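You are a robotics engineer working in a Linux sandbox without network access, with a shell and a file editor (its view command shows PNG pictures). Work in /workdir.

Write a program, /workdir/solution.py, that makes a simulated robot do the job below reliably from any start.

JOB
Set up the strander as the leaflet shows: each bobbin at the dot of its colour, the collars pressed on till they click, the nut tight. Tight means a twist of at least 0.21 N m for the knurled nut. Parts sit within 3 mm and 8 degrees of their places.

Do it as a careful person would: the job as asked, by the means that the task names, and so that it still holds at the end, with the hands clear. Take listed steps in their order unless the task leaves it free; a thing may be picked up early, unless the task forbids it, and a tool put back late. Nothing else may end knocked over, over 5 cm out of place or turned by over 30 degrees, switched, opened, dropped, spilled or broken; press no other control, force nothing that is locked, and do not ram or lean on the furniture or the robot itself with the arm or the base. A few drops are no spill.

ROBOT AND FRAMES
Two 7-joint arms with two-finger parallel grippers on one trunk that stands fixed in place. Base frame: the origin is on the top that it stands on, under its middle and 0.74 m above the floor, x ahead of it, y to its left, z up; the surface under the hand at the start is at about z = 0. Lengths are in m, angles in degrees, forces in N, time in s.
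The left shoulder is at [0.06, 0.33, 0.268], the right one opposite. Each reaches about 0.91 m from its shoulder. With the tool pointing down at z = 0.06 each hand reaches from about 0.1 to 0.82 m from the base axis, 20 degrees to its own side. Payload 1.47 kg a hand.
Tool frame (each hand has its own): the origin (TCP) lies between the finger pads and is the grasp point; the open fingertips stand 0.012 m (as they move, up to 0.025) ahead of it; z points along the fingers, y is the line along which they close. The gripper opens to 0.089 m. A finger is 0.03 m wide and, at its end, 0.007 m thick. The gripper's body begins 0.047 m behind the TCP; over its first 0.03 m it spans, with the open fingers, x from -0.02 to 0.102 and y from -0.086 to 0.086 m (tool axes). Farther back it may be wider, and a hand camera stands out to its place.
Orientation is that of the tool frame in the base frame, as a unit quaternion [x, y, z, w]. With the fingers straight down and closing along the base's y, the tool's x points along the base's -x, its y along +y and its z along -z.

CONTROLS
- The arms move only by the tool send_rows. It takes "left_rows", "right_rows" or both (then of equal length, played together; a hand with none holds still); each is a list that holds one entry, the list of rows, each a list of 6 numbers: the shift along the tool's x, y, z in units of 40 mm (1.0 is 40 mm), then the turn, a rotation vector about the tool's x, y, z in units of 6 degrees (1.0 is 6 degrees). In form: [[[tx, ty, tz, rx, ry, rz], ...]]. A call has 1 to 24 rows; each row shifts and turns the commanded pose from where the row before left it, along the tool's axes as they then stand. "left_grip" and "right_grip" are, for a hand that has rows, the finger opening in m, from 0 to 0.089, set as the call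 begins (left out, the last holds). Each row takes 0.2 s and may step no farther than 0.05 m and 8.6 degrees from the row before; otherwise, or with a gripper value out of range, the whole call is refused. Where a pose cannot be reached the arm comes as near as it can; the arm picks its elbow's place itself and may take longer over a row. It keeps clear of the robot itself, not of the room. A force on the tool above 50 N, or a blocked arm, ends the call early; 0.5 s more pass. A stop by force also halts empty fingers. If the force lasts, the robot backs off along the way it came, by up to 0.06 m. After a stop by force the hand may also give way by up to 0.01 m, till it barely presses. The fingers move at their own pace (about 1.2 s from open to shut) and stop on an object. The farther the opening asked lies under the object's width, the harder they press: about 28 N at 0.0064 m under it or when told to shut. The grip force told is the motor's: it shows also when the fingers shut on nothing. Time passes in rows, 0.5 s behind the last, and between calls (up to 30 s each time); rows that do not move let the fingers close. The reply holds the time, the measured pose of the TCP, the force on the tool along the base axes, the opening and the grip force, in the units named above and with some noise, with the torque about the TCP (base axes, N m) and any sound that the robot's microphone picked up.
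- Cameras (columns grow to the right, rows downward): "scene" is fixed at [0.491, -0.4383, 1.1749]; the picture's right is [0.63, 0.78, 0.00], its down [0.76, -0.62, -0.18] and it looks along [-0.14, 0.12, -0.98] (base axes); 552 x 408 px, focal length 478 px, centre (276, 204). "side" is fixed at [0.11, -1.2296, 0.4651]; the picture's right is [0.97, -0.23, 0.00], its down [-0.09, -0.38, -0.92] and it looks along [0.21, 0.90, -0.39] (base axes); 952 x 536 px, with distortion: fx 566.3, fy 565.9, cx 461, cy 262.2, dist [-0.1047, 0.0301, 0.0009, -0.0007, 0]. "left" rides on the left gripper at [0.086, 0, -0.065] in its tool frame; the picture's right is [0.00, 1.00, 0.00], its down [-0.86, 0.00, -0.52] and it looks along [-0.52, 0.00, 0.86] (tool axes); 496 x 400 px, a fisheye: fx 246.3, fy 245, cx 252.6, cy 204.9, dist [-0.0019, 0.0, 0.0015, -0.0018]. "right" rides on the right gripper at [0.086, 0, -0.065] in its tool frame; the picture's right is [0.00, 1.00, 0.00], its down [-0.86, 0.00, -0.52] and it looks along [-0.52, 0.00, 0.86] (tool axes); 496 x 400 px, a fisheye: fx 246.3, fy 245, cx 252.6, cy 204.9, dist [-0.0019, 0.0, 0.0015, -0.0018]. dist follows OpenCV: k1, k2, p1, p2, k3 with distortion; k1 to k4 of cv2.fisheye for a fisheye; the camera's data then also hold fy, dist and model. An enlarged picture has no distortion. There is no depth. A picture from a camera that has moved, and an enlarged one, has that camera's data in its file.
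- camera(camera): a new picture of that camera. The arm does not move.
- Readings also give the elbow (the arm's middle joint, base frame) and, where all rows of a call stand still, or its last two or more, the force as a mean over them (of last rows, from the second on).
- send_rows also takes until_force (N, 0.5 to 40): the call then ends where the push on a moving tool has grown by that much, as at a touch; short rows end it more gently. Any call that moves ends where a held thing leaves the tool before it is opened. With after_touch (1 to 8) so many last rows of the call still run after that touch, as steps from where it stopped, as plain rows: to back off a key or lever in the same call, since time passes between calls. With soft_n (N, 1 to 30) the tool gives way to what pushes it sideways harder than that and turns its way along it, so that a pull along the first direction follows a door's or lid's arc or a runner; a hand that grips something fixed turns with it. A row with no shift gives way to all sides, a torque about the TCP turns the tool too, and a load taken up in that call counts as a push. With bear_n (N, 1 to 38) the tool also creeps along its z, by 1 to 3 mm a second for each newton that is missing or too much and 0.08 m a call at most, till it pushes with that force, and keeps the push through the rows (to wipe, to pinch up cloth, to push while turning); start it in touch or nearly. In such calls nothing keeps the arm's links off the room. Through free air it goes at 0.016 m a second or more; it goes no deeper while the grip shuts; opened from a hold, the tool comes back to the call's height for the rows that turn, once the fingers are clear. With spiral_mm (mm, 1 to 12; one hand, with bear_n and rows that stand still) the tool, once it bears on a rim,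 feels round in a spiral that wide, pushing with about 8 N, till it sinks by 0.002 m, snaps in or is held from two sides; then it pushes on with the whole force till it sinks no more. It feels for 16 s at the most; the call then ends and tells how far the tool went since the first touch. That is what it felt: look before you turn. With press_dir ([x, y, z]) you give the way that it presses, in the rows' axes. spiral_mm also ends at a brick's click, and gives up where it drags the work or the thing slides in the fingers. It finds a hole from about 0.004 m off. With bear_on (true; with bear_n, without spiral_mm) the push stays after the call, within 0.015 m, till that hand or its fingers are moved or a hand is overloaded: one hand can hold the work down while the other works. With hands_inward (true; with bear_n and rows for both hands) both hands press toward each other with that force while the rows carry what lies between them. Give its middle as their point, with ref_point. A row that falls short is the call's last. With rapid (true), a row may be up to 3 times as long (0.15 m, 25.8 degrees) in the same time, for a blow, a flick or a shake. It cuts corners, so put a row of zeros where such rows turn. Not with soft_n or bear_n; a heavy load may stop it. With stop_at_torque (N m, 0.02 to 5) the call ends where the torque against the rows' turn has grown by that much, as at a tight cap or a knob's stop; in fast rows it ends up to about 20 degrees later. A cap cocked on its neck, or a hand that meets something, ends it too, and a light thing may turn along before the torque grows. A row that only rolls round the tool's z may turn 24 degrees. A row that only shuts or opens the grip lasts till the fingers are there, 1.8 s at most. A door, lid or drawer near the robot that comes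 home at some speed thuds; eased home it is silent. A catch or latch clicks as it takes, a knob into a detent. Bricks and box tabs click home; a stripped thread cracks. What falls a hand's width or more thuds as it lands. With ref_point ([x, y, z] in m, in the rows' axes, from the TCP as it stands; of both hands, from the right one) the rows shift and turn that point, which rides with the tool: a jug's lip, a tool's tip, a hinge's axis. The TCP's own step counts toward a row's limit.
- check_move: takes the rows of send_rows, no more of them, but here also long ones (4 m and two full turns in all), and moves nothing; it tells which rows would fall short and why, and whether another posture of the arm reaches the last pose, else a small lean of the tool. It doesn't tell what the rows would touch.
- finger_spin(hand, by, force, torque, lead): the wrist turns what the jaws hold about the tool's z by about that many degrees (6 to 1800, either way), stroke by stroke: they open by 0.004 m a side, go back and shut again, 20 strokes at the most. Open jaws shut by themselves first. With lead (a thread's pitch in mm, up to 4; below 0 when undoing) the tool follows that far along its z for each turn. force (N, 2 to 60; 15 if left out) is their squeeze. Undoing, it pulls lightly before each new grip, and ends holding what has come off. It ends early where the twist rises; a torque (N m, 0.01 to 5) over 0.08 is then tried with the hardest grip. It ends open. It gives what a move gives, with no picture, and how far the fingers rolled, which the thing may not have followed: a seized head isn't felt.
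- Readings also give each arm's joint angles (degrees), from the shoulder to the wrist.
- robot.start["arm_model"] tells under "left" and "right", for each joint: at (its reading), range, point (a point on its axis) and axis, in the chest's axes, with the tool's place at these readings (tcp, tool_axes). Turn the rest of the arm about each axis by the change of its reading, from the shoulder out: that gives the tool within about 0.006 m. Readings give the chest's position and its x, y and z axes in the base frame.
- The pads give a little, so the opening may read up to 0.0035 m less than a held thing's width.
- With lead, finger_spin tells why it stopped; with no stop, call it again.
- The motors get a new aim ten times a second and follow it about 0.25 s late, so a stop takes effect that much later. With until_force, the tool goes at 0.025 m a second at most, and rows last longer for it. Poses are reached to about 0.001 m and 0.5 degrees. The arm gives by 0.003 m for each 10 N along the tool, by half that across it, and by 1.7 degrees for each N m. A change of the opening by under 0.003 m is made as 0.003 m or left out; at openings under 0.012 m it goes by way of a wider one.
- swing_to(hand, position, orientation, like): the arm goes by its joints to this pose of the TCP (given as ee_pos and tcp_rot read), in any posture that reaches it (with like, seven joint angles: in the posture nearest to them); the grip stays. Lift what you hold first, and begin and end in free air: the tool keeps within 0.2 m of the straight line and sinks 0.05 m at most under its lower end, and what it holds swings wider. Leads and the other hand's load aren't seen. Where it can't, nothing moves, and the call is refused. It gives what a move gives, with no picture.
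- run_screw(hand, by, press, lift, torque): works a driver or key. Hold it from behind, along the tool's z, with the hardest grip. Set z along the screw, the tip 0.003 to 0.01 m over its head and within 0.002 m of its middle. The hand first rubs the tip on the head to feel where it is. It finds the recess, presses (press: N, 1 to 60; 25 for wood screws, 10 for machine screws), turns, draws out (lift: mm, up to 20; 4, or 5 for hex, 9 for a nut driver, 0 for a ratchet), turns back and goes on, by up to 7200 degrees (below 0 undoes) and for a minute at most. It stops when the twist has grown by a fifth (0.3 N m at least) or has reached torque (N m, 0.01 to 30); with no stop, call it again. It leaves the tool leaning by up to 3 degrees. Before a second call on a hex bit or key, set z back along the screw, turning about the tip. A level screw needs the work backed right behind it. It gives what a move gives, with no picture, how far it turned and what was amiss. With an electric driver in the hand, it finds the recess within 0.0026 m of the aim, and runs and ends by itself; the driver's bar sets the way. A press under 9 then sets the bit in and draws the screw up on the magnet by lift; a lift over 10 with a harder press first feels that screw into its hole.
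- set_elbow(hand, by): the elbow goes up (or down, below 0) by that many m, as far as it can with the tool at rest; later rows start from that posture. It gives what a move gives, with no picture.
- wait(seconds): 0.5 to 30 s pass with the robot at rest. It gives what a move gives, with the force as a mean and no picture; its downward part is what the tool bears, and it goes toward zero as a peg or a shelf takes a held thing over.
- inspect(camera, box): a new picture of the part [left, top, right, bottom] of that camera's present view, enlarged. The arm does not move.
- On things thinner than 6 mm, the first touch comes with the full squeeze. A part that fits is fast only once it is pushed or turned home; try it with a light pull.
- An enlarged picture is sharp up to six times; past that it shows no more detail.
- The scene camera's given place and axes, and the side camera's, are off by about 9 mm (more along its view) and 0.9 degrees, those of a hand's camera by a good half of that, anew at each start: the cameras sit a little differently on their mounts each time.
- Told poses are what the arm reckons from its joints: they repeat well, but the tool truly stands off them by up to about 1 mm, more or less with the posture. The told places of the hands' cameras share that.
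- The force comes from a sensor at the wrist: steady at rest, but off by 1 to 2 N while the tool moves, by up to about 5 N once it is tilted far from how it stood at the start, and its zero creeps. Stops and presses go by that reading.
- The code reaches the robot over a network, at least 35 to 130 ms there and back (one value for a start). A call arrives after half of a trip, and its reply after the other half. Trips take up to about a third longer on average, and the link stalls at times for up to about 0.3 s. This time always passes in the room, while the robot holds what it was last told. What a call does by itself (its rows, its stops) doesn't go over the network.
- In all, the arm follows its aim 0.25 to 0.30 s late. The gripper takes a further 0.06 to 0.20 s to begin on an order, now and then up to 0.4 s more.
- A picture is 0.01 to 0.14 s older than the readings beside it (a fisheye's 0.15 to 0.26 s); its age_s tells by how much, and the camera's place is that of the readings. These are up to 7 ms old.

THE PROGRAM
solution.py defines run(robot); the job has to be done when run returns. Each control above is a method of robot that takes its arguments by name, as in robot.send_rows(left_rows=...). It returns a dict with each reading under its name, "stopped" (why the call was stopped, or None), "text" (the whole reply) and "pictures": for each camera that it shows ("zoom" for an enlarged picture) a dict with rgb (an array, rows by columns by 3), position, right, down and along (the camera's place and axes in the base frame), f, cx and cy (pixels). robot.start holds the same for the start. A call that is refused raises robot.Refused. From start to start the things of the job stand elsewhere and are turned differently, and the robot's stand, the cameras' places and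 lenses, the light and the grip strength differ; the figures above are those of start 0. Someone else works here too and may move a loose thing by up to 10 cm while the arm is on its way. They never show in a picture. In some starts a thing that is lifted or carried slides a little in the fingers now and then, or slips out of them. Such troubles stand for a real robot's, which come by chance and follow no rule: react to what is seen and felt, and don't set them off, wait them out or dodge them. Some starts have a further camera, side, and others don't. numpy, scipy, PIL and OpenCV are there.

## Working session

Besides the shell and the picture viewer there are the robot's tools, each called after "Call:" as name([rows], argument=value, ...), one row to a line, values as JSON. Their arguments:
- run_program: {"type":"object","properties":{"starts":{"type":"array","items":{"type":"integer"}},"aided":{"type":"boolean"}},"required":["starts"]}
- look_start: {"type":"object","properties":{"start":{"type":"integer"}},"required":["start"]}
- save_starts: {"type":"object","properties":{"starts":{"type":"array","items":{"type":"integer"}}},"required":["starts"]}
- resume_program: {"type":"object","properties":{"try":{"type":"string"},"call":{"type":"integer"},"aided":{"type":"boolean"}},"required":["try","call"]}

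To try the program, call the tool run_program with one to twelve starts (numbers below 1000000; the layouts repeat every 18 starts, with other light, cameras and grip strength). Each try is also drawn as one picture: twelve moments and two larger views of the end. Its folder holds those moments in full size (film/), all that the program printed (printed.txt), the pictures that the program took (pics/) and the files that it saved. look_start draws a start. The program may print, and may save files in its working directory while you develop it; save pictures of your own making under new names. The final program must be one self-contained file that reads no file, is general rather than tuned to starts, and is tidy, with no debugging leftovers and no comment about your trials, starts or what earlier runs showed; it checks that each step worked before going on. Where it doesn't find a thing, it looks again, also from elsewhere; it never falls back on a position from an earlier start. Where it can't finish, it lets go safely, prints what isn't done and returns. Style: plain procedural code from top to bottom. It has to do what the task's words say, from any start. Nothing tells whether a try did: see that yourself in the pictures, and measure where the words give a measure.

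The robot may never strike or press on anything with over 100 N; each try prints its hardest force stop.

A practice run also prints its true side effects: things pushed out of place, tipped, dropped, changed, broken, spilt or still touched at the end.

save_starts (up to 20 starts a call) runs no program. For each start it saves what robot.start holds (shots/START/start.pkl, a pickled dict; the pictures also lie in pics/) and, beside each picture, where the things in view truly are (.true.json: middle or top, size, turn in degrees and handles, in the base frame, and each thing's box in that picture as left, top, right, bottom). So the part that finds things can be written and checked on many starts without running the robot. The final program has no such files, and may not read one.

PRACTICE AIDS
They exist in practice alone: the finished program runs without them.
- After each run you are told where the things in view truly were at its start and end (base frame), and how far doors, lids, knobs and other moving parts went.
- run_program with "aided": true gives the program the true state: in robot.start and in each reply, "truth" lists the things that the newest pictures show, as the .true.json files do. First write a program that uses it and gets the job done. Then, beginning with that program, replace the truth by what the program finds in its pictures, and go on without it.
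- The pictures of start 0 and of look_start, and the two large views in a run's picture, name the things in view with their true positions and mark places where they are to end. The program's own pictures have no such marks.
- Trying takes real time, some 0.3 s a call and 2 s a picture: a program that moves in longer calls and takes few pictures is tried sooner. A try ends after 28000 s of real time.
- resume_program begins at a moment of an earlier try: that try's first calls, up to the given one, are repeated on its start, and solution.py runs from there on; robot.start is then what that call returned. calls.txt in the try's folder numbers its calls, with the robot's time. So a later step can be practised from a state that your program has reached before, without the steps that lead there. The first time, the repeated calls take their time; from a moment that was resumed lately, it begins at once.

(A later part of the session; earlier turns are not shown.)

```bash
cd /workdir; cat src/d_plan.py
```

```text
# ---------------------------------------------------------------- room for the hands

def other(hand):
    return HANDS[1 - HANDS.index(hand)]


def raised(stances, rise):
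    return stances + (0, 0, rise, 0, 0)


def fingertip(opening):
    """How far the fingertips stand ahead of the TCP."""
    return np.sqrt(0.056 ** 2 - (opening / 2 - 0.009) ** 2) - 0.031


def hand_points(opening):
    """Points that fill the fingers, their links, the gripper's body and its camera, in the tool frame."""
    tip, half = fingertip(opening), opening / 2
    boxes = [((-0.015, 0.015), (half, half + 0.007), (tip - 0.012, tip)),
             ((-0.015, 0.015), (half, half + 0.013), (tip - 0.04, tip - 0.012)),
             ((-0.012, 0.012), (half, half + 0.017), (tip - 0.055, tip - 0.04)),
             ((-0.008, 0.008), (half, 0.052 + 0.39 * opening), (-0.1, -0.028 - 0.3 * opening)),
             ((-0.022, 0.03), (0, 0.051), (-0.08, -0.046)), ((-0.037, 0.037), (0, 0.051), (-0.15, -0.08)),
             ((-0.057, -0.033), (0, 0.017), (-0.118, -0.082)), ((0.037, 0.075), (0, 0.006), (-0.125, -0.088)),
             ((0.075, 0.105), (0, 0.014), (-0.098, -0.064))]
    points = np.concatenate([grid(*[np.linspace(low, high, int((high - low) / 0.014) + 2) for low, high in box])
                             for box in boxes])
    return np.r_[points, points * (1, -1, 1)]


def part_points(kind):
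    """Points on a part's two ends, in its own frame."""
    points = grid([0.5, 1], np.arange(0, 360, 20))
    points = KINDS[kind].radius * points[:, :1] * level(points[:, 1])
    if kind == "bridge":
        points = np.r_[points, grid(np.linspace(-1, 1, 21) * BRIDGE_HALF_LENGTH, [-0.012, 0.012], [0])]
    return np.r_[points, points + KINDS[kind].height * UP]


def arm_shape(hand, stances):
    """The arm with its elbow up: how far it spans, how its wrist is bent and twisted, and points round its links.

    The elbow's motor stands out to the arm's own side, and may swing farther out where the arm is drawn in.
    """
    position, axes = frame_of(stances)
    shoulder, pointing = job.shoulder[hand], axes[..., 2]
    flange = position - TOOL_LENGTH * pointing
    forearm = flange - shoulder
    for _ in range(2):
        wrist = flange - WRIST_OFFSET * square_to(pointing, forearm)
        span = length(wrist - shoulder)[..., None]
        outward, along = (wrist - shoulder) / span, (UPPER_ARM ** 2 + span ** 2 - FOREARM ** 2) / (2 * span)
        upward = square_to(outward, UP)
        elbow = shoulder + along * outward + np.sqrt(np.maximum(UPPER_ARM ** 2 - along ** 2, 0)) * upward
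        hinge = np.cross(upward, outward)
        forearm = wrist - elbow + FOREARM_KINK * np.cross(hinge, wrist - elbow)
    bent = np.cross(forearm, pointing) / length(forearm)[..., None]
    centres = np.stack([elbow, (elbow + wrist) / 2, wrist, flange, flange + 0.07 * pointing], -2)
    points = centres[..., None, :] + 0.045 * np.r_[level(np.arange(0, 360, 45)), [-UP]]
    ahead = ((elbow - shoulder) * np.cross(hinge, UP)).sum(-1, keepdims=True)
    motor = elbow + np.sign(shoulder[1]) * hinge * np.interp(ahead, (0.05, 0.15), (0.115, 0.07))
    off_wall = (job.wall[0][0] - motor[..., :2]) @ level(job.wall_yaw)[:2] - MOTOR_RADIUS
    return SimpleNamespace(
        span=span[..., 0], elbow=elbow, off_wall=off_wall, points=points.reshape(*span.shape[:-1], 45, 3),
        bend=(bent * hinge).sum(-1) + 0.3 * length(np.cross(bent, hinge)), lean=stances[..., 4],
        twist=wrap(stances[..., 3] - bearing(flange - shoulder)))


def arm_room(arm):
    """How far the arm is from its limits, a straight wrist and the wall: under 0 it won't do, over 1 it is at ease."""
    shortest = np.interp(np.abs(arm.lean), (10, 40), SHORTEST_SPANS)
    return np.min([(arm.span - shortest) / 0.05, (LONGEST_SPAN - arm.span) / 0.03,
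                   (arm.bend - LEAST_BEND) / 0.2, arm.off_wall / 0.02], axis=0)


def cells_of(points):
    return np.int32(np.round(points[..., :2] / MAP_STEP)) + MAP_CELLS // 2


def height_maps(hand, without=None):
    """The tops of all that this hand could hit, with things widened by each of the margins."""
    bodies = fixed_bodies() + [job.wall, column(job.shoulder[other(hand)], PARKED_RADIUS, 2.0)]
    bodies += [body for part in job.loose if part is not without for body in part_bodies(part)]
    maps = []
    for margin in MARGINS:
        heights = np.zeros((MAP_CELLS, MAP_CELLS), np.float32)
        for plan, top in sorted(bodies, key=lambda body: body[1]):
            cv2.fillConvexPoly(heights, cells_of(plan), float(top))
            cv2.polylines(heights, [cells_of(plan)], True, float(top), round(2 * margin / MAP_STEP))
        maps.append(heights)
    return maps


def overlap(heights, points):
    """How far the deepest of these points lies under the map."""
    cells = np.clip(cells_of(points), 0, MAP_CELLS - 1)
    return (heights[cells[..., 1], cells[..., 0]] - points[..., 2]).max(-1)


def stance_costs(hand, stances, prices, opening, rise, maps):
    """These prices plus how awkward each stance is, with a way straight up from it; infinite where it won't do."""
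    costs = prices + np.zeros(len(stances))
    for snagged, place in job.snags:
        costs += 3 * (snagged == hand) * (apart(stances, place) < 0.06)
    for height in (0, rise):
        hopeful = np.flatnonzero(np.isfinite(costs))
        arm = arm_shape(hand, raised(stances[hopeful], height))
        room, twisted = arm_room(arm), np.abs(arm.twist) / WIDEST_TWIST
        costs[hopeful] += 0.3 * twisted ** 4 + 1.5 * np.clip(1 - room, 0, 1) ** 2
        costs[hopeful[(room < 0) | (twisted > 1) | (overlap(maps[-1], arm.points) > 0)]] = np.inf
    tight = np.flatnonzero(np.isfinite(costs))
    points = placed(hand_points(opening), frame_of(stances[tight]))
    for heights, price in zip(maps[::-1], (0.7, 3.0, np.inf)):
        touching = overlap(heights, points) > -0.001
        tight, points = tight[touching], points[touching]
        costs[tight] += price
    return costs


def route(hand, start, goal, load, maps):
    """The lowest clear way round the arm's base between two stances, in finer steps if it is narrow; or None."""
    shoulder, points = job.shoulder[hand], np.r_[load, hand_points(jaws(hand))]
    ends = np.array([[bearing(end[:3] - shoulder), apart(end, shoulder), end[2],
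                      wrap(end[3] - bearing(end[:3] - shoulder)), end[4]] for end in (start, goal)])
    wrist = job.readings[f"{hand}_joint angles"][6] * np.sign(shoulder[1])
    ends[0, 3] = wrist + wrap(ends[0, 3] - wrist)
    swing, stretch, _, twist, tilt = ends[1] - ends[0]
    for (heights, pace), straighten in itertools.product(zip(maps[::-1], (1, 0.4, 0.3)), (0, 1)):
        ways = []
        for bulge in BULGES:
            distance = np.hypot(np.radians(swing) * ends[:, 1].max(), abs(stretch) + 3 * abs(bulge))
            angle = np.hypot(swing + twist, abs(tilt) + 3 * straighten * np.abs(ends[:, 4]).max())
            count = int(max(distance / 0.022, angle / 7) / pace) + 2
            azimuth, radius, z, twists, lean = np.linspace(*ends, count).T
            midway = np.sin(np.linspace(0, np.pi, count))
            radius, lean = radius + bulge * midway, lean * (1 - straighten * midway)
            way = np.column_stack([shoulder[:2] + radius[:, None] * level(azimuth)[:, :2], z, azimuth + twists, lean])
            body = placed(points, frame_of(way))
            z = z + np.maximum(np.maximum(overlap(heights, body) + 0.012, CARRY_Z - body[..., 2].min(1)), 0)
            z = np.minimum(np.maximum.accumulate(z), np.maximum.accumulate(z[::-1])[::-1])
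            way[:, 2] = np.maximum(z, np.maximum(np.r_[z[1:], 0], np.r_[0, z[:-1]]))
            way = np.r_[[start], way, [goal]]
            arm, carried = arm_shape(hand, way), placed(load, frame_of(way))
            grazing = np.minimum(SHOULDER_RADIUS - apart(carried, shoulder), carried[..., 2] - SHOULDER_Z)
            trouble = np.c_[-0.04 * arm_room(arm), overlap(heights, arm.points), grazing.max(1, initial=-1)]
            allowed = np.where(trouble[0] > 0, trouble[0] + 0.015, 0.002)
            if (trouble <= allowed).all() and radius.min() > 0.08 and z.max() < 0.55:
                ways.append((way[:, 2].sum() + np.count_nonzero(trouble > 0), way[1:]))
        if ways:
            return min(ways, key=lambda way: way[0])[1]
    return None


# ---------------------------------------------------------------- moving

def call(control, **arguments):
    reply = getattr(job.robot, control)(**arguments)
    job.readings.update(reply)
    return reply


def tool(hand):
    """The tool's frame as the arm reads it."""
    return np.array(job.readings[f"{hand}_ee_pos"]), Rotation.from_quat(job.readings[f"{hand}_tcp_rot"]).as_matrix()


def jaws(hand):
    return job.readings[f"{hand}_grip_width"]


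def force_on(hand):
    return np.array(job.readings[f"{hand}_ft_force"])


def rows_along(start, stances, stride, sweep=8):
    """The rows that lead from a frame through these stances."""
    (position, axes), rows = start, []
    for goal, goal_axes in zip(*frame_of(np.array(stances))):
        turn = Rotation.from_matrix(axes.T @ goal_axes).as_rotvec(degrees=True)
        count = int(max(length(goal - position) / stride, length(turn) / sweep)) + 1
        for _ in range(count):
            rows.append(np.r_[axes.T @ (goal - position) / count / 0.04, turn / count / 6].tolist())
            axes = axes @ Rotation.from_rotvec(turn / count, degrees=True).as_matrix()
        position = goal
    return rows


def send(hand, rows, **options):
    return call("send_rows", **{f"{hand}_rows": [rows]}, **options)


def move(hand, stances, stride=0.04, **options):
    """Take the hand through these stances; tell why it stopped short, if it did. A blocked arm goes back a little."""
    rows, way = rows_along(job.aim[hand], stances, stride), np.r_[[stance_of(job.aim[hand])], stances]
    for first in range(0, len(rows), 24):
        stopped = send(hand, rows[first:first + 24], **options)["stopped"]
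        if stopped and "blocked" in stopped:
            job.snags.append((hand, way[-1]))
            passed = way[length(way[:-1, :3] - tool(hand)[0]).argmin()::-1]
            send(hand, rows_along(tool(hand), passed, 0.02, 4)[:4])
        if stopped:
            job.aim[hand] = tool(hand)
            return stopped
    job.aim[hand] = frame_of(stances[-1])
    return None


def glide(hand, stances, within=0.002):
    """Move through free air, and make up for what the arm misses at the end."""
    position, axes = frame_of(stances[-1])
    for _ in range(4):
        stopped = move(hand, stances)
        if stopped:
            raise Setback(f"the {hand} hand was {stopped}")
        miss = max(length(tool(hand)[0] - position), 0.05 * np.abs(tool(hand)[1] - axes).max())
        if miss < within:
            return
        job.aim[hand], stances = tool(hand), stances[-1:]
    if miss > 0.005:
        raise Setback(f"the {hand} hand falls short")


def lift(hand, z):
    """Raise the hand straight up to this height."""
    stance = stance_of(job.aim[hand])
    stance[2] = max(stance[2], z)
    glide(hand, [stance])


def set_jaws(hand, opening):
    send(hand, [STILL], **{f"{hand}_grip": float(opening)})


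def in_reach(hand, stances):
    marks = np.unique(np.linspace(0, len(stances) - 2, 20).astype(int))
    rows = rows_along(job.aim[hand], [*stances[marks], stances[-1]], 1.0, 180)
    return "fall short" not in job.robot.check_move(**{f"{hand}_rows": [rows]})["text"]


def elbow_strays(hand, by):
    return length(arm_shape(hand, stance_of(tool(hand))).elbow - job.readings[f"{hand}_elbow"]) > by


def follow(hand, way):
    """Go up, across and down, keeping the elbow up; by short stretches near the wall or where a lean draws it down."""
    if way[0, 2] > job.aim[hand][0][2] + 0.005:
        glide(hand, way[:1])
    steps = 20 if np.abs(way[:, 4]).max() < 25 and arm_shape(hand, way).off_wall.min() > 0.08 else 3
    for stretch in np.array_split(way[:-1], len(way) // steps + 1):
        glide(hand, stretch, 0.005)
        if elbow_strays(hand, 0.04):
            call("set_elbow", hand=hand, by=0.15)
        if job.readings[f"{hand}_elbow"][2] < arm_shape(hand, stretch[-1]).elbow[2] - 0.1:
            raise Setback(f"the {hand} elbow hangs too low")
    glide(hand, way[-1:])


def go_to_best(hand, stances, costs, rise, maps, load=np.zeros((0, 3))):
    """Travel to a place straight above the cheapest of these stances that the arm can get to; tell which."""
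    for choice in np.argsort(costs)[:min(np.isfinite(costs).sum(), 12)]:
        way = route(hand, stance_of(job.aim[hand]), raised(stances[choice], rise), load, maps)
        if way is not None and in_reach(hand, np.r_[way, [stances[choice]]]):
            job.parked.discard(hand)
            follow(hand, way)
            return choice
    job.snags.append((hand, stances[costs.argmin()]))
    raise Setback(f"the {hand} hand finds no way")


def resting_stances(hand, azimuth, radii, maps):
    """Upright stances high over the bench, and their costs: least at this bearing and the first of the radii."""
    shoulder = job.shoulder[hand]
    azimuths, radius = grid(np.arange(-45, 166, 5) * np.sign(shoulder[1]), radii).T
    stances = np.column_stack([shoulder[:2] + radius[:, None] * level(azimuths)[:, :2],
                               np.full(len(radius), PARK_Z), azimuths, np.zeros(len(radius))])
    prices = np.abs(azimuths - azimuth) / 10 + 2 * np.abs(radius - radii[0])
    return stances, stance_costs(hand, stances, prices, jaws(hand), 0, maps)


def unwind(hand):
    """Bring back a shoulder or wrist that has turned over, best where the upper arm stands upright."""
    joints, shoulder = job.readings[f"{hand}_joint angles"], job.shoulder[hand]
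    if abs(joints[2]) < 95 and joints[5] > 0:
        return
    maps = height_maps(hand)
    stances, costs = resting_stances(hand, bearing(job.aim[hand][0] - shoulder), [UPRIGHT_ARM_REACH], maps)
    try:
        stance = stances[go_to_best(hand, stances, costs, 0, maps)]
    except Setback:
        stance = stances[costs.argmin()]
        lift(hand, PARK_Z)
    call("swing_to", hand=hand, position=stance[:3].tolist(),
         orientation=Rotation.from_matrix(frame_of(stance)[1]).as_quat().tolist(),
         like=[-stance[3] * np.sign(shoulder[1]), 0, 0, 95, 0, 85, 0])
    job.aim[hand] = tool(hand)


def park(hand):
    """Swing the arm out to its own side."""
    if hand not in job.parked:
        unwind(hand)
        maps = height_maps(hand)
        outward = 95 * np.sign(job.shoulder[hand][1])
        go_to_best(hand, *resting_stances(hand, outward, [0.42, 0.32, 0.59], maps), 0, maps)
        job.parked.add(hand)


def take_picture(camera):
    call("wait", seconds=0.5)
    return as_view(camera, call("camera", camera=camera)["pictures"][camera])


def close_up(hand, point, radius):
    """An enlarged picture of what lies within this radius of a point."""
    call("wait", seconds=0.5)
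    position, axes = tool(hand)
    lens = job.lens[hand]
    lens.told = (position + axes @ lens.on_tool[0], axes @ lens.on_tool[1])
    pixel = project(mounted(lens, job.mount[hand]), point)
    size = np.array(lens.image.shape[1::-1])
    half = int(np.clip(lens.focal[0] * radius / length(point - lens.position), 41, size.min() // 2))
    middle = np.clip(np.round(pixel), half, size - half)
    box = [int(edge) for edge in (*middle - half, *middle + half)]
    return as_view(hand, call("inspect", camera=hand, box=box)["pictures"]["zoom"])


def look_stances(point, distance, slant=15):
    """Stances that have a point at this distance from the camera, so many degrees off the tool's axis."""
    heading, lean = grid(np.arange(0, 360, 15), [-20, -10, 0, 10, 20, 35, 50]).T
    sight = CAMERA_AT + distance * np.array([-np.sin(np.radians(slant)), 0, np.cos(np.radians(slant))])
    return np.column_stack([point - tool_axes(heading, lean) @ sight, heading, lean])


def look_costs(hand, stances, maps, heading=None):
    heading = stance_of(job.aim[hand])[3] if heading is None else heading
    prices = ((stances[:, 4] - 3) / 15) ** 2 + np.abs(wrap(stances[:, 3] - heading)) / 100
    return stance_costs(hand, stances, prices, jaws(hand), 0, maps)
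```

```bash
cd /workdir; cat src/e_learn.py
```

```text
# ---------------------------------------------------------------- getting to know the bench

def get_bearings():
    """Find the strander, the leaflet and the wall roughly, turning the hands in place if need be."""
    cameras, pictures = ("scene", *HANDS), job.robot.start["pictures"]
    job.gain = {camera: balance(camera, pictures[camera]) for camera in cameras}
    views = [as_view(camera, pictures[camera]) for camera in cameras]
    for hand in HANDS:
        job.aim[hand] = position, axes = tool(hand)
        job.lens[hand] = lens = as_view(hand, pictures[hand])
        lens.on_tool = (axes.T @ (lens.told[0] - position), axes.T @ lens.told[1])
    for twist in (90, 0, -90, None):
        score, centre, yaw = max(map(strander_in, views), key=lambda match: match[0])
        job.strander = SimpleNamespace(centre=centre, yaw=yaw, shift={})
        if score > 0.17 and find_leaflet(views):
            break
        if twist is None:
            raise Setback("the strander and its leaflet are not in sight")
        for hand in HANDS:
            start = stance_of(job.aim[hand])
            azimuth = bearing(start[:3] - job.shoulder[hand])
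            twists = np.linspace(wrap(start[3] - azimuth), twist, 12)
            glide(hand, np.array([[*start[:3], azimuth + step, 0] for step in twists]))
        views += [take_picture(camera) for camera in cameras]
    for view in views:
        note_bench(view)
    job.wall = wall_body()
    job.overviews = views


def calibrate(hand):
    """Look at the dots from several sides: that tells where they are and how the camera sits on the hand."""
    strander, sightings, first = job.strander, [], not job.strander.shift
    azimuth = bearing(strander.centre - job.shoulder[hand])

    def misses(guess):
        places = dot_places(np.r_[guess[:2], 0], guess[2])
        seen = [(project(mounted(view, guess[3:]), places[number]) - pixel) * length(places[number] - view.position)
                / view.focal[0] / 0.0003 for view, number, pixel, _ in sightings]
        return np.r_[np.ravel(seen), (guess - expected) / leeway]

    for twist, distance, slant, sideways in CALIBRATION_VIEWS:
        maps = height_maps(hand)
        stances = look_stances(strander.centre + DISC_Z * UP, distance, slant)
        stances[:, :3] += sideways * level(stances[:, 3] + 90)
        twists = wrap(stances[:, 3] - azimuth)
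        costs = look_costs(hand, stances, maps) + np.abs(twists - twist) / 20
        try:
            go_to_best(hand, stances, costs, 0, maps)
        except Setback:
            continue
        if not sightings:
            job.overviews.append(take_picture(hand))
            if first:
                _, strander.centre, yaw = strander_in(job.overviews[-1])
                strander.yaw += wrap(yaw - strander.yaw, 180)
            expected = np.r_[strander.centre[:2], strander.yaw, np.zeros(6)]
            leeway = np.r_[(0.02, 0.02, 5) if first else (0.001, 0.001, 0.2), [0.005] * 3, [0.01] * 3]
        view = close_up(hand, strander.centre + DISC_Z * UP, 0.075 if sightings else 0.14)
        sightings += [(view, *dot) for dot in dots_in(view)]
        guess = least_squares(misses, expected, loss="soft_l1", x_scale=leeway).x
        job.mount[hand] = guess[3:]
        if first:
            strander.centre, strander.yaw = np.r_[guess[:2], 0], guess[2]
        strander.shift[hand] = np.r_[guess[:2], 0] - strander.centre
    if len(sightings) < 6:
        raise Setback(f"the {hand} camera does not make out the dots")
    job.dots += [(number, colour) for _, number, _, colour in sightings]


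def spindles_by_colour():
    """The number of the spindle beside each colour's dot."""
    misses = np.zeros((6, 6))
    for number, colour in job.dots:
        misses[:, number] += length((tint([COLOURS[name] for name in BOBBIN_COLOURS]) - tint(colour)) * (1, 1, 0.1))
    counts = np.bincount([number for number, _ in job.dots], minlength=6)
    if np.count_nonzero(counts) < 5:
        raise Setback("the dots' colours cannot be made out")
    return dict(zip(BOBBIN_COLOURS, linear_sum_assignment(misses / np.maximum(counts, 1))[1]))


def note_parts(view, centre):
    """Bring the list of loose parts up to date, most exactly round a point of the bench."""
    note_bench(view)
    found, would_show = parts_in(view, centre, 0.33)
    toppled = [part for part in job.loose if part.pitch]
    found = [part for part in found if not any(same_place(part, lying) for lying in toppled)]
    for part in found:
        if apart(part.foot, centre) < 0.1:
            fit, _ = fit_part(view, part, (0.002, 0.002, 0))
            part.foot, part.yaw = fit[:3], fit[3]
    job.loose = found + [part for part in job.loose if part.pitch or not (
        would_show(part) or any(same_place(part, new) for new in found))]


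def like(part):
    """The loose parts of the same kind and colour."""
    return [listed for listed in job.loose if name_of(listed) == name_of(part)]


def strike_off(part):
    job.loose = [listed for listed in job.loose if listed is not part]


def take_stock():
    """Go over the first pictures again, now that the hand cameras are calibrated."""
    views = [mounted(view, job.mount[view.camera]) for view in job.overviews if view.camera in HANDS]
    find_leaflet(job.overviews)
    for view in views:
        note_parts(view, view.position + 0.15 * view.axes[:, 2])
    job.wall = wall_body()


def hover(point, hands, distance, heading=None, slant=15):
    """Aim the camera of the hand that can do it best down at a point; tell which hand."""
    options = []
    for hand in hands:
        maps = height_maps(hand)
        stances = np.r_[look_stances(point, distance, slant), look_stances(point, distance + 0.08, slant)]
        costs = look_costs(hand, stances, maps, heading) + (hand in job.parked) + np.repeat([0, 1], len(stances) // 2)
        options.append((costs.min(), hand, stances, costs, maps))
    _, hand, stances, costs, maps = min(options, key=lambda option: option[0])
    park(other(hand))
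    unwind(hand)
    go_to_best(hand, stances, costs, 0, maps)
    return hand


def look_at(point, hands, distance, heading=None):
    view = take_picture(hover(point, hands, distance, heading))
    note_parts(view, point)
    return view


def examine(part):
    """List how a round part stands or lies, looking from as many sides as it takes; None if that stays unclear."""
    middle, radius = part.foot + KINDS[part.kind].radius * UP, KINDS[part.kind].radius + 0.022
    for turn in (0, 75, 135, 210):
        hand = hover(middle, HANDS, 0.22, part.yaw + turn, 30)
        sureness, seen = pose_in(close_up(hand, middle, radius), part)
        if sureness > 0.55:
            job.loose = [listed for listed in job.loose if not same_place(listed, seen)] + [seen]
            return seen
        if sureness < 0.25:
            break
    return None


def search(wanted, point):
    """Look round a point of the bench for a part and, if no further one stands there, for one that has fallen over."""
    known = len(like(wanted))
    view = look_at(point, HANDS, 0.34, 137 * wanted.setbacks if wanted.setbacks else None)
    strays = strays_in(view, point, wanted) if is_round(wanted) and len(like(wanted)) <= known else []
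    for stray in strays[:3]:
        if examine(stray):
            return


def lookouts():
    """Points from which to search the bench, those near the strander first."""
    centre, backward = job.strander.centre, yawed(job.wall_yaw)
    points = centre + grid([-0.4, -0.15, 0.12], [-0.8, -0.52, -0.25, 0, 0.25, 0.52, 0.8], [0]) @ backward.T
    points = points[points[:, 0] > -0.05]
    return points[np.argsort(np.abs(apart(points, centre) - 0.25))]
```

```bash
cd /workdir; head -c 29000 src/f_work.py
```

```text
# ---------------------------------------------------------------- choosing how to carry a part

def upright_grips(kind):
    """The ways to hold a standing part, as stances in its own frame and ordered by heading, and their prices."""
    shape = KINDS[kind]
    heading, lean, on_pad = grid(np.arange(0, 360, 15), LEANS, [-0.011, -0.006, 0, 0.006, 0.011]).T
    height = shape.tips + (0.015 + on_pad * np.sign(lean)) * np.abs(np.sin(np.radians(lean)))
    anchor = np.column_stack([on_pad, 0 * lean, np.full(len(lean), fingertip(shape.width))])
    position = np.outer(height, UP) - np.einsum("nij,nj->ni", tool_axes(heading, lean), anchor)
    prices = (lean / 15) ** 2 + (on_pad / 0.007) ** 4 + (150 * (height - shape.tips)) ** 2
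    if kind == "bridge":
        off_line = np.abs(wrap(heading, 180))
        prices = np.where((off_line <= 15) & (lean >= -30), prices + off_line / 15, np.inf)
    return np.column_stack([position, heading, lean]), np.where(height < shape.height - 0.005, prices, np.inf)


def side_grips(kind):
    """The same for a toppled part; the fingers' corners clear the bench whether it lies or stands."""
    shape = KINDS[kind]
    heading, lying_lean = grid([0, 180], SIDE_LEANS).T
    lean = lying_lean + LYING * level(heading)[:, 0]
    steep, flat = np.cos(np.radians(lean)), np.abs(np.sin(np.radians(lean)))
    past_axis = np.minimum(shape.radius - 0.002 - 0.015 * np.abs(steep), 0.007 * flat)
    off_middle = np.maximum(0.002 + 0.015 * flat - shape.height / 2, -0.007 * np.abs(steep)) * np.clip(3 * steep, -1, 1)
    tips = np.column_stack([past_axis, 0 * lean, shape.height / 2 + off_middle])
    position = tips - tool_axes(heading, lean)[..., 2] * fingertip(shape.width)
    return np.column_stack([position, heading, lean]), np.abs(lying_lean) / 40


def grips_for(part):
    return side_grips(part.kind) if part.pitch else upright_grips(part.kind)


def holding(part, grips, turn=0):
    """The stances of a tool that has these grips on a part."""
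    origin, axes = part_frames(part, np.r_[part.foot, part.yaw + turn])
    heading, lean = grips[..., 3:4], grips[..., 4:]
    lean = wrap(lean - part.pitch * np.cos(np.radians(heading)))
    return np.concatenate([origin + grips[..., :3] @ axes.T, heading + part.yaw + turn, lean], -1)


def grip_on(frame, hand):
    """The tool's stance in a part's frame."""
    (origin, axes), (position, hand_axes) = frame, tool(hand)
    return stance_of(((position - origin) @ axes, axes.T @ hand_axes))


def headroom(part):
    """How far the hand goes straight up from a grip on this part, with it or without it."""
    shape = KINDS[part.kind]
    if part.place is not None:
        return max(shape.entry - shape.seat, shape.height - shape.tips) + 0.02
    return CARRY_Z + 0.003


def wide_open(part):
    return KINDS[part.kind].width + 0.01


def grip_costs(hand, part, prices, maps, grips=None):
    stances = holding(part, grips_for(part)[0] if grips is None else grips)
    return stance_costs(hand, stances, prices, wide_open(part), headroom(part), maps)


def however_turned(costs, kind):
    """For each grip, the least cost of the grips that are the same on a part that is turned."""
    symmetry = KINDS[kind].symmetry
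    return np.tile(costs.reshape(symmetry, -1).min(0), symmetry)


def free_spots(part, heights):
    """Places on the bench with room for a part, those on its way to the strander first."""
    inner = cv2.erode(job.bench, np.uint8(ring(0, 0.03, 0.01)))
    corner, spots = job.bench_points[0, 0, :2], []
    yaws = np.arange(0, 180, 30) if part.kind == "bridge" else [0]
    for foot, yaw in itertools.product(job.bench_points[::5, ::5][inner[::5, ::5] > 0], yaws):
        points = placed(part_points(part.kind), (foot, yawed(yaw)))
        cells = np.clip(np.int32((points[:, :2] - corner) / 0.01 + 0.5), 0, len(inner) - 1)
        if inner[cells[:, 1], cells[:, 0]].all() and overlap(heights, points) <= 0:
            spots.append(new_part(part.kind, foot, yaw, part.colour))
    return sorted(spots, key=lambda spot: apart(spot.foot, part.foot) + 1.5 * apart(spot.foot, job.strander.centre))


def plan(parts, seat):
    """The best (part, hand, costs by grip, goal): to the seat, or first to a spot that is handier."""
    kind, (grips, prices) = seat.kind, grips_for(seat)
    upright = np.where((np.abs(grips[:, 4]) <= STEEPEST_SEATING) & (prices < 5), prices, np.inf)
    maps = {hand: height_maps(hand) for hand in HANDS}
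    seating = {hand: however_turned(grip_costs(hand, seat, upright, maps[hand]), kind) for hand in HANDS}
    takes = []
    for part, hand in itertools.product(parts, HANDS):
        variety = seat.setbacks * (job.random.random(len(prices)) + 2 * job.random.random())
        takes.append((part, hand, grip_costs(hand, part, prices + variety, height_maps(hand, part))))
    best = min(((part, hand, costs + seating[hand], seat) for part, hand, costs in takes), key=lambda way: way[2].min())
    part, hand, taking = min(takes, key=lambda take: take[2].min())
    least = taking.min() + min(costs.min() for costs in seating.values()) + RELAY_PRICE
    if best[2].min() > least:
        handy = however_turned(np.where(taking < taking.min() + 3, RELAY_PRICE, np.inf), kind)
        for spot in free_spots(part, maps[hand][-1])[:200]:
            costs = taking + however_turned(grip_costs(hand, spot, handy, maps[hand]), kind)
            if costs.min() < best[2].min():
                costs += min(grip_costs(then, spot, seating[then], maps[then]).min() for then in HANDS)
            if costs.min() < best[2].min():
                best = (part, hand, costs, spot)
            if best[2].min() < least + 1:
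                break
    return best


def plan_righting(part):
    """The like for a toppled part: to a spot with a quarter turn toward upright, or first to one where that can be."""
    (grips, prices), maps = grips_for(part), {hand: height_maps(hand, part) for hand in HANDS}
    turns = range(0, 360, 30) if part.pitch == UPSIDE_DOWN else [0] if part.kind == "nut" else [0, 180]
    twins = [new_part(part.kind, part.foot, part.yaw + turn, part.colour, part.pitch) for turn in turns]
    takes = [(twin, hand, grip_costs(hand, twin, prices + job.random.random(len(prices)), maps[hand]))
             for twin, hand in itertools.product(twins, HANDS)]
    erecting = np.where(np.abs(grips[:, 4]) <= max(SIDE_LEANS), RELAY_PRICE, np.inf)
    best = (part, HANDS[0], np.full(len(grips), np.inf), None)
    for spot in free_spots(part, maps[min(takes, key=lambda take: take[2].min())[1]][-1])[:90:3]:
        for pitch, yaw in itertools.product({part.pitch - LYING, LYING}, range(0, 360, 30)):
            goal, detour = new_part(part.kind, spot.foot, yaw, part.colour, pitch), 4 * apart(spot.foot, part.foot)
            putting = {hand: grip_costs(hand, goal, detour, maps[hand], grips) for hand in HANDS}
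            onward = min((costs + erecting).min() for costs in putting.values()) if pitch else 0
            ways = [(twin, hand, costs + putting[hand] + onward, goal) for twin, hand, costs in takes]
            best = min([best, *ways], key=lambda way: way[2].min())
    part.yaw = best[0].yaw
    return part, *best[1:]


def find(seat):
    """A loose part for this seat, just seen from above; one that has fallen comes first."""
    unvisited = list(lookouts())
    for _ in range(len(unvisited) + 10):
        known = like(seat)
        fallen = [part for part in known if part.pitch or part.foot[2] > 0]
        if fallen:
            part, seen = fallen[0], examine(fallen[0])
        elif known:
            part, hand, costs, _ = plan(known, seat)
            hands = [hand] if np.isfinite(costs.min()) else HANDS
            look_at(part.foot, hands, 0.27, holding(part, grips_for(part)[0])[costs.argmin(), 3])
            seen = next((new for new in like(seat) if new is not part and apart(new.foot, part.foot) < 0.015), None)
            if seen and seat.setbacks and is_round(seen):
                seen = examine(seen) or seen
        elif unvisited:
            with contextlib.suppress(Setback):
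                search(seat, unvisited.pop(0))
            continue
        else:
            break
        strike_off(part)
        if seen:
            return seen
        unvisited.insert(0, part.foot)
    raise Setback(f"the {name_of(seat)} is not to be found")


# ---------------------------------------------------------------- taking and setting down

def part_close_up(hand, kind, frame):
    (origin, axes), shape = frame, KINDS[kind]
    radius = 0.07 if kind == "bridge" else shape.radius + 0.014
    return close_up(hand, origin + axes[:, 2] * shape.height * 0.7, radius)


def measure(hand, part, spread):
    """[x, y, z, yaw] of a part near where it is expected, from a close-up; None if it is not there."""
    view = part_close_up(hand, part.kind, part_frames(part))
    if part.pitch:
        sureness, seen = fit_pose(view, part, 0.0006)
        return np.r_[seen.foot, seen.yaw] if sureness > 0.3 else None
    fit, share = fit_part(view, part, spread)
    return fit if share > 0.6 else None


def take(hand, part, costs):
    """Pick a part off the bench by the cheapest grip that the arm can get to; tell the grip."""
    shape, rise = KINDS[part.kind], headroom(part)
    park(other(hand))
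    set_jaws(hand, wide_open(part))
    grips, _ = grips_for(part)
    grip = grips[go_to_best(hand, holding(part, grips), costs, rise, height_maps(hand, part))]
    fit = measure(hand, part, (0.002, 0.002, 0))
    if fit is None or apart(fit, part.foot) > 0.006:
        raise Setback(f"the {name_of(part)} is not where it was")
    turn = part.yaw - fit[3] if part.kind == "plate" else 0
    part.foot, part.yaw = fit[:3], fit[3]
    stance = holding(part, grip, turn)
    glide(hand, [raised(stance, rise)], 0.001)
    if not in_reach(hand, np.linspace(raised(stance, rise), stance, 4)):
        raise Setback(f"the {hand} hand does not reach down to the {name_of(part)}")
    if move(hand, [stance], 0.005, until_force=6):
        raise Setback(f"the fingers met something beside the {name_of(part)}")
    set_jaws(hand, shape.width - 0.008)
    if abs(jaws(hand) - shape.width) > 0.0035:
        set_jaws(hand, wide_open(part))
        raise Setback(f"the fingers missed the {name_of(part)}")
    strike_off(part)
    position, axes = tool(hand)
    part.foot = part.foot + axes[:, 1] * ((position - part.foot) @ axes[:, 1]) * (1, 1, 0)
    job.held = SimpleNamespace(hand=hand, part=part, grip=grip_on(part_frames(part), hand))
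    glide(hand, [raised(stance, rise)])


def touch_stances(point):
    """Stances in which the shut fingertips touch a point from above."""
    heading, lean = grid(np.arange(0, 360, 15), np.arange(-50, 51, 10)).T
    edge = np.column_stack([-0.015 * np.sign(lean), 0 * lean, np.full(len(lean), fingertip(0.0))])
    return np.column_stack([point - np.einsum("nij,nj->ni", tool_axes(heading, lean), edge), heading, lean])


def slide_out(part):
    """Draw a part out of a nook with the shut fingertips on its top."""
    shape, (_, prices) = KINDS[part.kind], grips_for(part)
    maps, ways = {hand: height_maps(hand, part) for hand in HANDS}, []
    offsets = shape.radius * grid([-0.5, 0], [-0.5, 0, 0.5], [0]) * (part.pitch != LYING)
    for direction, distance in grid(np.arange(0, 360, 30), [0.03, 0.06, 0.09]):
        shifts = np.linspace(0, distance, 7)[:, None] * level(direction)
        track = placed(part_points(part.kind), part_frames(part)) + shifts[1:, None]
        if all(overlap(maps[hand][0], track).max() > 0.001 for hand in HANDS):
            continue
        end = new_part(part.kind, part.foot + shifts[-1], part.yaw, part.colour, part.pitch)
        then = min(grip_costs(hand, end, np.where(prices < 3, prices, np.inf), maps[hand]).min() for hand in HANDS)
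        touches = placed(offsets, (part.foot + stature(part) * UP, yawed(direction)))
        stances = np.concatenate([touch_stances(touch) for touch in touches])
        off_centre = np.repeat(length(offsets / shape.radius - (-0.5, 0, 0)), len(stances) // len(offsets))
        for hand in HANDS:
            costs = then + 20 * distance + (stances[:, 4] / 30) ** 2 + 3 * off_centre
            for shift in shifts[::2]:
                costs = stance_costs(hand, stances + np.r_[shift, 0, 0], costs, 0.0, 0.05, maps[hand])
            ways.append((costs.min(), hand, stances, costs, shifts[-1]))
    cost, hand, stances, costs, shift = min(ways, key=lambda way: way[0], default=[np.inf] * 5)
    if not np.isfinite(cost):
        raise Setback(f"no hand can get at the {name_of(part)}")
    park(other(hand))
    set_jaws(hand, 0.0)
    stance = stances[go_to_best(hand, stances, costs, 0.05, maps[hand])]
    glide(hand, [raised(stance, 0.02)], 0.001)
    if abs(lower(hand, stance)) > 0.004:
        raise Setback(f"the {name_of(part)} is not under the fingertips")
    position, axes = job.aim[hand]
    bear_down(hand, 5, [STILL] + rows_along(job.aim[hand], [stance_of((position + shift, axes))], 0.005))
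    part.foot = part.foot + shift
    lift(hand, stance[2] + 0.05)


def check_grip():
    """See how the part sits in the fingers now."""
    hand, part, grip = job.held.hand, job.held.part, job.held.grip
    shape, (position, axes) = KINDS[part.kind], tool(hand)
    if abs(jaws(hand) - shape.width) > 0.0035:
        raise Setback(f"the {name_of(part)} is no longer between the pads")
    own = axes @ tool_axes(grip[3], grip[4]).T
    foot = position - own @ grip[:3]

    def frames_for(guesses):
        tipped = Rotation.from_rotvec(np.outer(guesses[:, 2], axes[:, 1]), degrees=True).as_matrix()
        turned = tipped @ own @ yawed(guesses[:, 3])
        slid = guesses[:, :2] @ np.array([-UP, axes[:, 1]])
        return foot + slid + (shape.tips + 0.006) * (own[:, 2] - turned[..., 2]), turned

    view = part_close_up(hand, part.kind, (foot, own))
    edges = outline(part.kind, bearing((view.position - foot) @ own))
    for tip, turn, least in ((2, {"plate": 2, "bridge": 0.3}, 0.65), (6, {"plate": 4, "bridge": 4}, 0.5)):
        spread = (0.003, 0.0005, tip, turn.get(part.kind, 0))
        fit, share = fit_outline(view, edges, frames_for, np.zeros(4), spread, 0.002)
        if share > least:
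            break
    else:
        raise Setback(f"the {name_of(part)} sits askew in the fingers")
    origin, turned = frames_for(np.where(np.abs(fit) > (0.001, 0.001, 2, 1), fit, 0)[None])
    job.held.grip = grip_on((origin[0], turned[0]), hand)


def bear_down(hand, force, rows=(STILL,) * 3, **options):
    """Push straight down with a force through these rows; tell what was felt and heard."""
    reply = send(hand, list(rows), bear_n=force, press_dir=(-UP @ tool(hand)[1]).tolist(), **options)
    job.aim[hand] = tool(hand)
    return reply["text"]


def lower(hand, home, force=5):
    """Go down toward a stance, giving way sideways, till something bears; tell how far above it that is."""
    below = stance_of(job.aim[hand])
    below[2] = home[2] - 0.004
    move(hand, [below], 0.003, until_force=force, soft_n=2)
    job.aim[hand] = tool(hand)
    return tool(hand)[0][2] - home[2]


def slide_on(hand, seat, home):
    """Lower the held part on to its seat, feeling for the way in if it catches; tell if it got there."""
    travel = KINDS[seat.kind].entry - KINDS[seat.kind].seat
    glide(hand, [raised(home, 0.005 + travel)], 0.0005)
    left = lower(hand, home)
    if left > travel - 0.004:
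        bear_down(hand, 8, spiral_mm=4)
        left = lower(hand, home)
    if 0.004 < left < travel - 0.004:
        left = lower(hand, home, 10)
    return left < 0.004


def carry(goal):
    """Bring the held part over a goal, turned as suits the arm."""
    hand, grip, maps = job.held.hand, job.held.grip, height_maps(job.held.hand)
    turns = np.zeros(1) if goal.pitch else np.arange(0, 360, 360 / KINDS[goal.kind].symmetry)
    stances = np.array([holding(goal, grip, turn) for turn in turns])
    costs = stance_costs(hand, stances, turning(hand, stances), wide_open(goal), headroom(goal), maps)
    load = (part_points(goal.kind) - 0.01 * UP - grip[:3]) @ tool_axes(grip[3], grip[4])
    goal.yaw += turns[go_to_best(hand, stances, costs, headroom(goal), maps, load)]


def release(goal):
    hand, home = job.held.hand, holding(goal, job.held.grip)
    set_jaws(hand, wide_open(goal))
    job.held = None
    lift(hand, home[2] + headroom(goal))


def set_down(spot):
    """Set the held part down on the bench."""
    carry(spot)
    hand, home = job.held.hand, holding(spot, job.held.grip)
    glide(hand, [raised(home, 0.02)])
    if lower(hand, home) > 0.015:
        raise Setback(f"something is in the way of the {name_of(spot)}")
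    job.loose.append(spot)
    release(spot)


def put_on(seat):
    """Put the held part on its seat."""
    hand = job.held.hand
    seat.foot = seat.place + job.strander.shift[hand]
    carry(seat)
    for _ in range(4):
        grip = job.held.grip
        check_grip()
        if np.abs(wrap(job.held.grip[3:] - grip[3:])).max() > 5:
            carry(seat)
            continue
        home = holding(seat, job.held.grip)
        glide(hand, [raised(home, headroom(seat))])
        if slide_on(hand, seat, home):
            return release(seat)
        lift(hand, home[2] + headroom(seat))
    raise Setback(f"the {name_of(seat)} does not go on")


def is_seated(hand, seat, sunk=0.0):
    """Whether a close-up shows the part on its seat, or so far under it."""
    part = new_part(seat.kind, seat.place + job.strander.shift[hand] - sunk * UP, seat.yaw)
    fit = measure(hand, part, (0.0007, 0.0007, 0.002))
    return fit is not None and apart(fit, part.foot) < 0.0025 and abs(fit[2] - part.foot[2]) < 0.0025


def turning(hand, stances):
    """The price of turning the hand to these stances."""
    return np.abs(wrap(stances[:, 3] - stance_of(job.aim[hand])[3])) / 360


def press_home(hand, collar):
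    """Press a collar down with the shut fingertips till it clicks, easing off what pushes sideways."""
    top = collar.place + job.strander.shift[hand] + (KINDS["collar"].height + 0.001) * UP
    maps, stances = height_maps(hand), touch_stances(top)
    costs = stance_costs(hand, stances, (stances[:, 4] / 8) ** 2 + turning(hand, stances), 0.0, 0.02, maps)
    set_jaws(hand, 0.0)
    stance = stances[go_to_best(hand, stances, costs, 0.02, maps)]
    glide(hand, [raised(stance, 0.004)], 0.001)
    unloaded, clicked = force_on(hand), False
    for push in (10, 18, 25, 30, 34, 38):
        position, axes = job.aim[hand]
        eased = position + (force_on(hand) - unloaded) * (1, 1, 0) * SIDEWAYS_GIVE
        easing = rows_along(job.aim[hand], [stance_of((eased, axes))], 0.01)
        clicked = "snap" in bear_down(hand, push, easing + [STILL] * 2)
        if clicked:
            break
    lift(hand, stance[2] + 0.02)
    if not clicked:
        raise Setback("the collar does not click")


def tighten(nut):
    """Run the nut down its thread till the twist has risen."""
    (grips, prices), rise = grips_for(nut), headroom(nut)
    grips = grips[prices == 0]
    maps = {hand: height_maps(hand) for hand in HANDS}
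    costs = {hand: stance_costs(hand, holding(nut, grips), 0, wide_open(nut), rise, maps[hand]) for hand in HANDS}
    hand = min(HANDS, key=lambda hand: costs[hand].min() + (hand in job.parked))
    nut.foot = nut.place + job.strander.shift[hand]
    stances = holding(nut, grips)
    park(other(hand))
    set_jaws(hand, wide_open(nut))
    stance = stances[go_to_best(hand, stances, costs[hand] + turning(hand, stances), rise, maps[hand])]
    glide(hand, [stance], 0.0005)
    for _ in range(8):
        reply = call("finger_spin", hand=hand, by=1800, lead=THREAD_PITCH_MM, torque=NUT_TORQUE)
        job.aim[hand] = tool(hand)
        if reply["stopped"]:
            break
    lift(hand, stance[2] + rise)
    if "torque asked" not in (reply["stopped"] or "") or not is_seated(hand, nut, THREAD_TRAVEL):
        raise Setback("the nut is not tight")
    nut.foot[2] -= THREAD_TRAVEL


def fill(seat):
    """Bring a part to its seat unless it is there, by way of other spots if need be; tell which hand saw it."""
    if seat.setbacks:
        hand = hover(seat.place, HANDS, 0.24, slant=30)
        depths = np.linspace(0, THREAD_TRAVEL, 3) if seat.kind == "nut" else [0.0]
        if any(is_seated(hand, seat, sunk) for sunk in depths):
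            return hand
    for _ in range(6):
        part = find(seat)
        part, hand, costs, goal = plan_righting(part) if part.pitch else plan([part], seat)
        if not np.isfinite(costs.min()):
            slide_out(part)
            continue
        take(hand, part, costs)
        if goal is not seat:
            set_down(goal)
            continue
        put_on(seat)
        if not is_seated(hand, seat):
            raise Setback(f"the {name_of(seat)} is not on its seat")
        return hand
    raise Setback(f"the {name_of(seat)} does not come within reach")


def mount(seat):
    hand = fill(seat)
    if seat.kind == "collar":
        press_home(hand, seat)
    if seat.kind == "nut":
        tighten(seat)
    job.seated.append(seat)


def recover():
    """Put down what a hand still holds, or look where it has fallen."""
    if not job.held:
        return
    hand, part, grip = job.held.hand, job.held.part, job.held.grip
    part.foot = tool(hand)[0] * (1, 1, 0)
    if abs(jaws(hand) - KINDS[part.kind].width) > 0.0035:
        job.held = None
        set_jaws(hand, wide_open(part))
        return search(part, part.foot)
    maps, spots = height_maps(hand), []
    for spot, yaw in itertools.product(free_spots(part, maps[-1])[:60], range(0, 360, 60)):
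        spot = new_part(part.kind, spot.foot, spot.yaw + yaw * is_round(part), part.colour, part.pitch)
        price = job.random.random() + 4 * apart(spot.foot, part.foot)
        spots.append((grip_costs(hand, spot, price, maps, grip[None])[0], spot))
    if not spots:
        raise Setback(f"there is no room to put the {name_of(part)} down")
    set_down(min(spots, key=lambda spot: spot[0])[1])


def new_seat(kind, place, yaw=0.0, colour=None):
    seat = new_part(kind, place + KINDS[kind].seat * UP, yaw, colour)
    seat.place = seat.foot.copy()
    return seat


def seats_by_step():
    """The leaflet's steps, each as the seats that it fills."""
    centre, yaw = job.strander.centre, job.strander.yaw
    return [[new_seat("bobbin", spindle(number), colour=colour) for colour, number in spindles_by_colour().items()],
            [new_seat("collar", spindle(number)) for number in range(6)],
            [new_seat("plate", centre, yaw + 30)], [new_seat("nut", centre)],
            [new_seat("bridge", centre, yaw)], [new_seat("die", centre)]]


def prepare():
    """Learn where things are and what is to be done."""
    get_bearings()
    for hand in sorted(HANDS, key=lambda hand: apart(job.shoulder[hand], job.strander.centre)):
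        park(other(hand))
        calibrate(hand)
    take_stock()
    job.steps = seats_by_step()


def assemble():
    """Fill the seats step by step; a seat that keeps giving trouble waits till the others of its step are filled."""
    for step in job.steps:
        while step:
            seat = step[0]
            try:
                recover()
                mount(seat)
                step.pop(0)
            except job.mishaps as mishap:
                seat.setbacks += 1
                if seat.setbacks > MOST_SETBACKS:
                    raise
                print(f"Trying again: {mishap}.")
                if seat.setbacks % 2 == 0:
                    step.append(step.pop(0))


def withdraw():
    """Let go of what is still held, low over something that bears it, and take the hands away."""
    with contextlib.suppress(*job.mishaps):
        recover()
    if job.held:
        hand, stance = job.held.hand, stance_of(job.aim[job.held.hand])
        lower(hand, raised(stance, -stance[2]))
        set_jaws(hand, wide_open(job.held.part))
        job.held = None
    for hand in sorted(job.aim, key=lambda hand: hand in job.parked):
        try:
            park(hand)
        except job.mishaps:
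            with contextlib.suppress(*job.mishaps):
                lift(hand, PARK_Z)


def run(robot):
    chest = np.array(robot.start["chest position"])
    vars(job).update(
        robot=robot, mishaps=(Setback, robot.Refused), readings=dict(robot.start), random=np.random.default_rng(0),
        shoulder={hand: chest + robot.start["arm_model"][hand]["point"][0] for hand in HANDS},
        mount={hand: np.zeros(6) for hand in HANDS}, gain={}, lens={}, aim={}, parked=set(), snags=[],
        bench=0, wall=None, dots=[], loose=[], seated=[], held=None, steps=None)
    try:
        prepare()
        assemble()
        print("The strander is set up.")
    except job.mishaps as mishap:
        undone = [name_of(seat) for step in job.steps for seat in step] if job.steps else ["all of the job"]
        print(f"Giving up: {mishap}. Not done: {', '.join(undone)}.")
    if job.wall:
        withdraw()
```

```bash
cd /workdir; tail -c +29001 src/f_work.py
```

```text
(no output)
```

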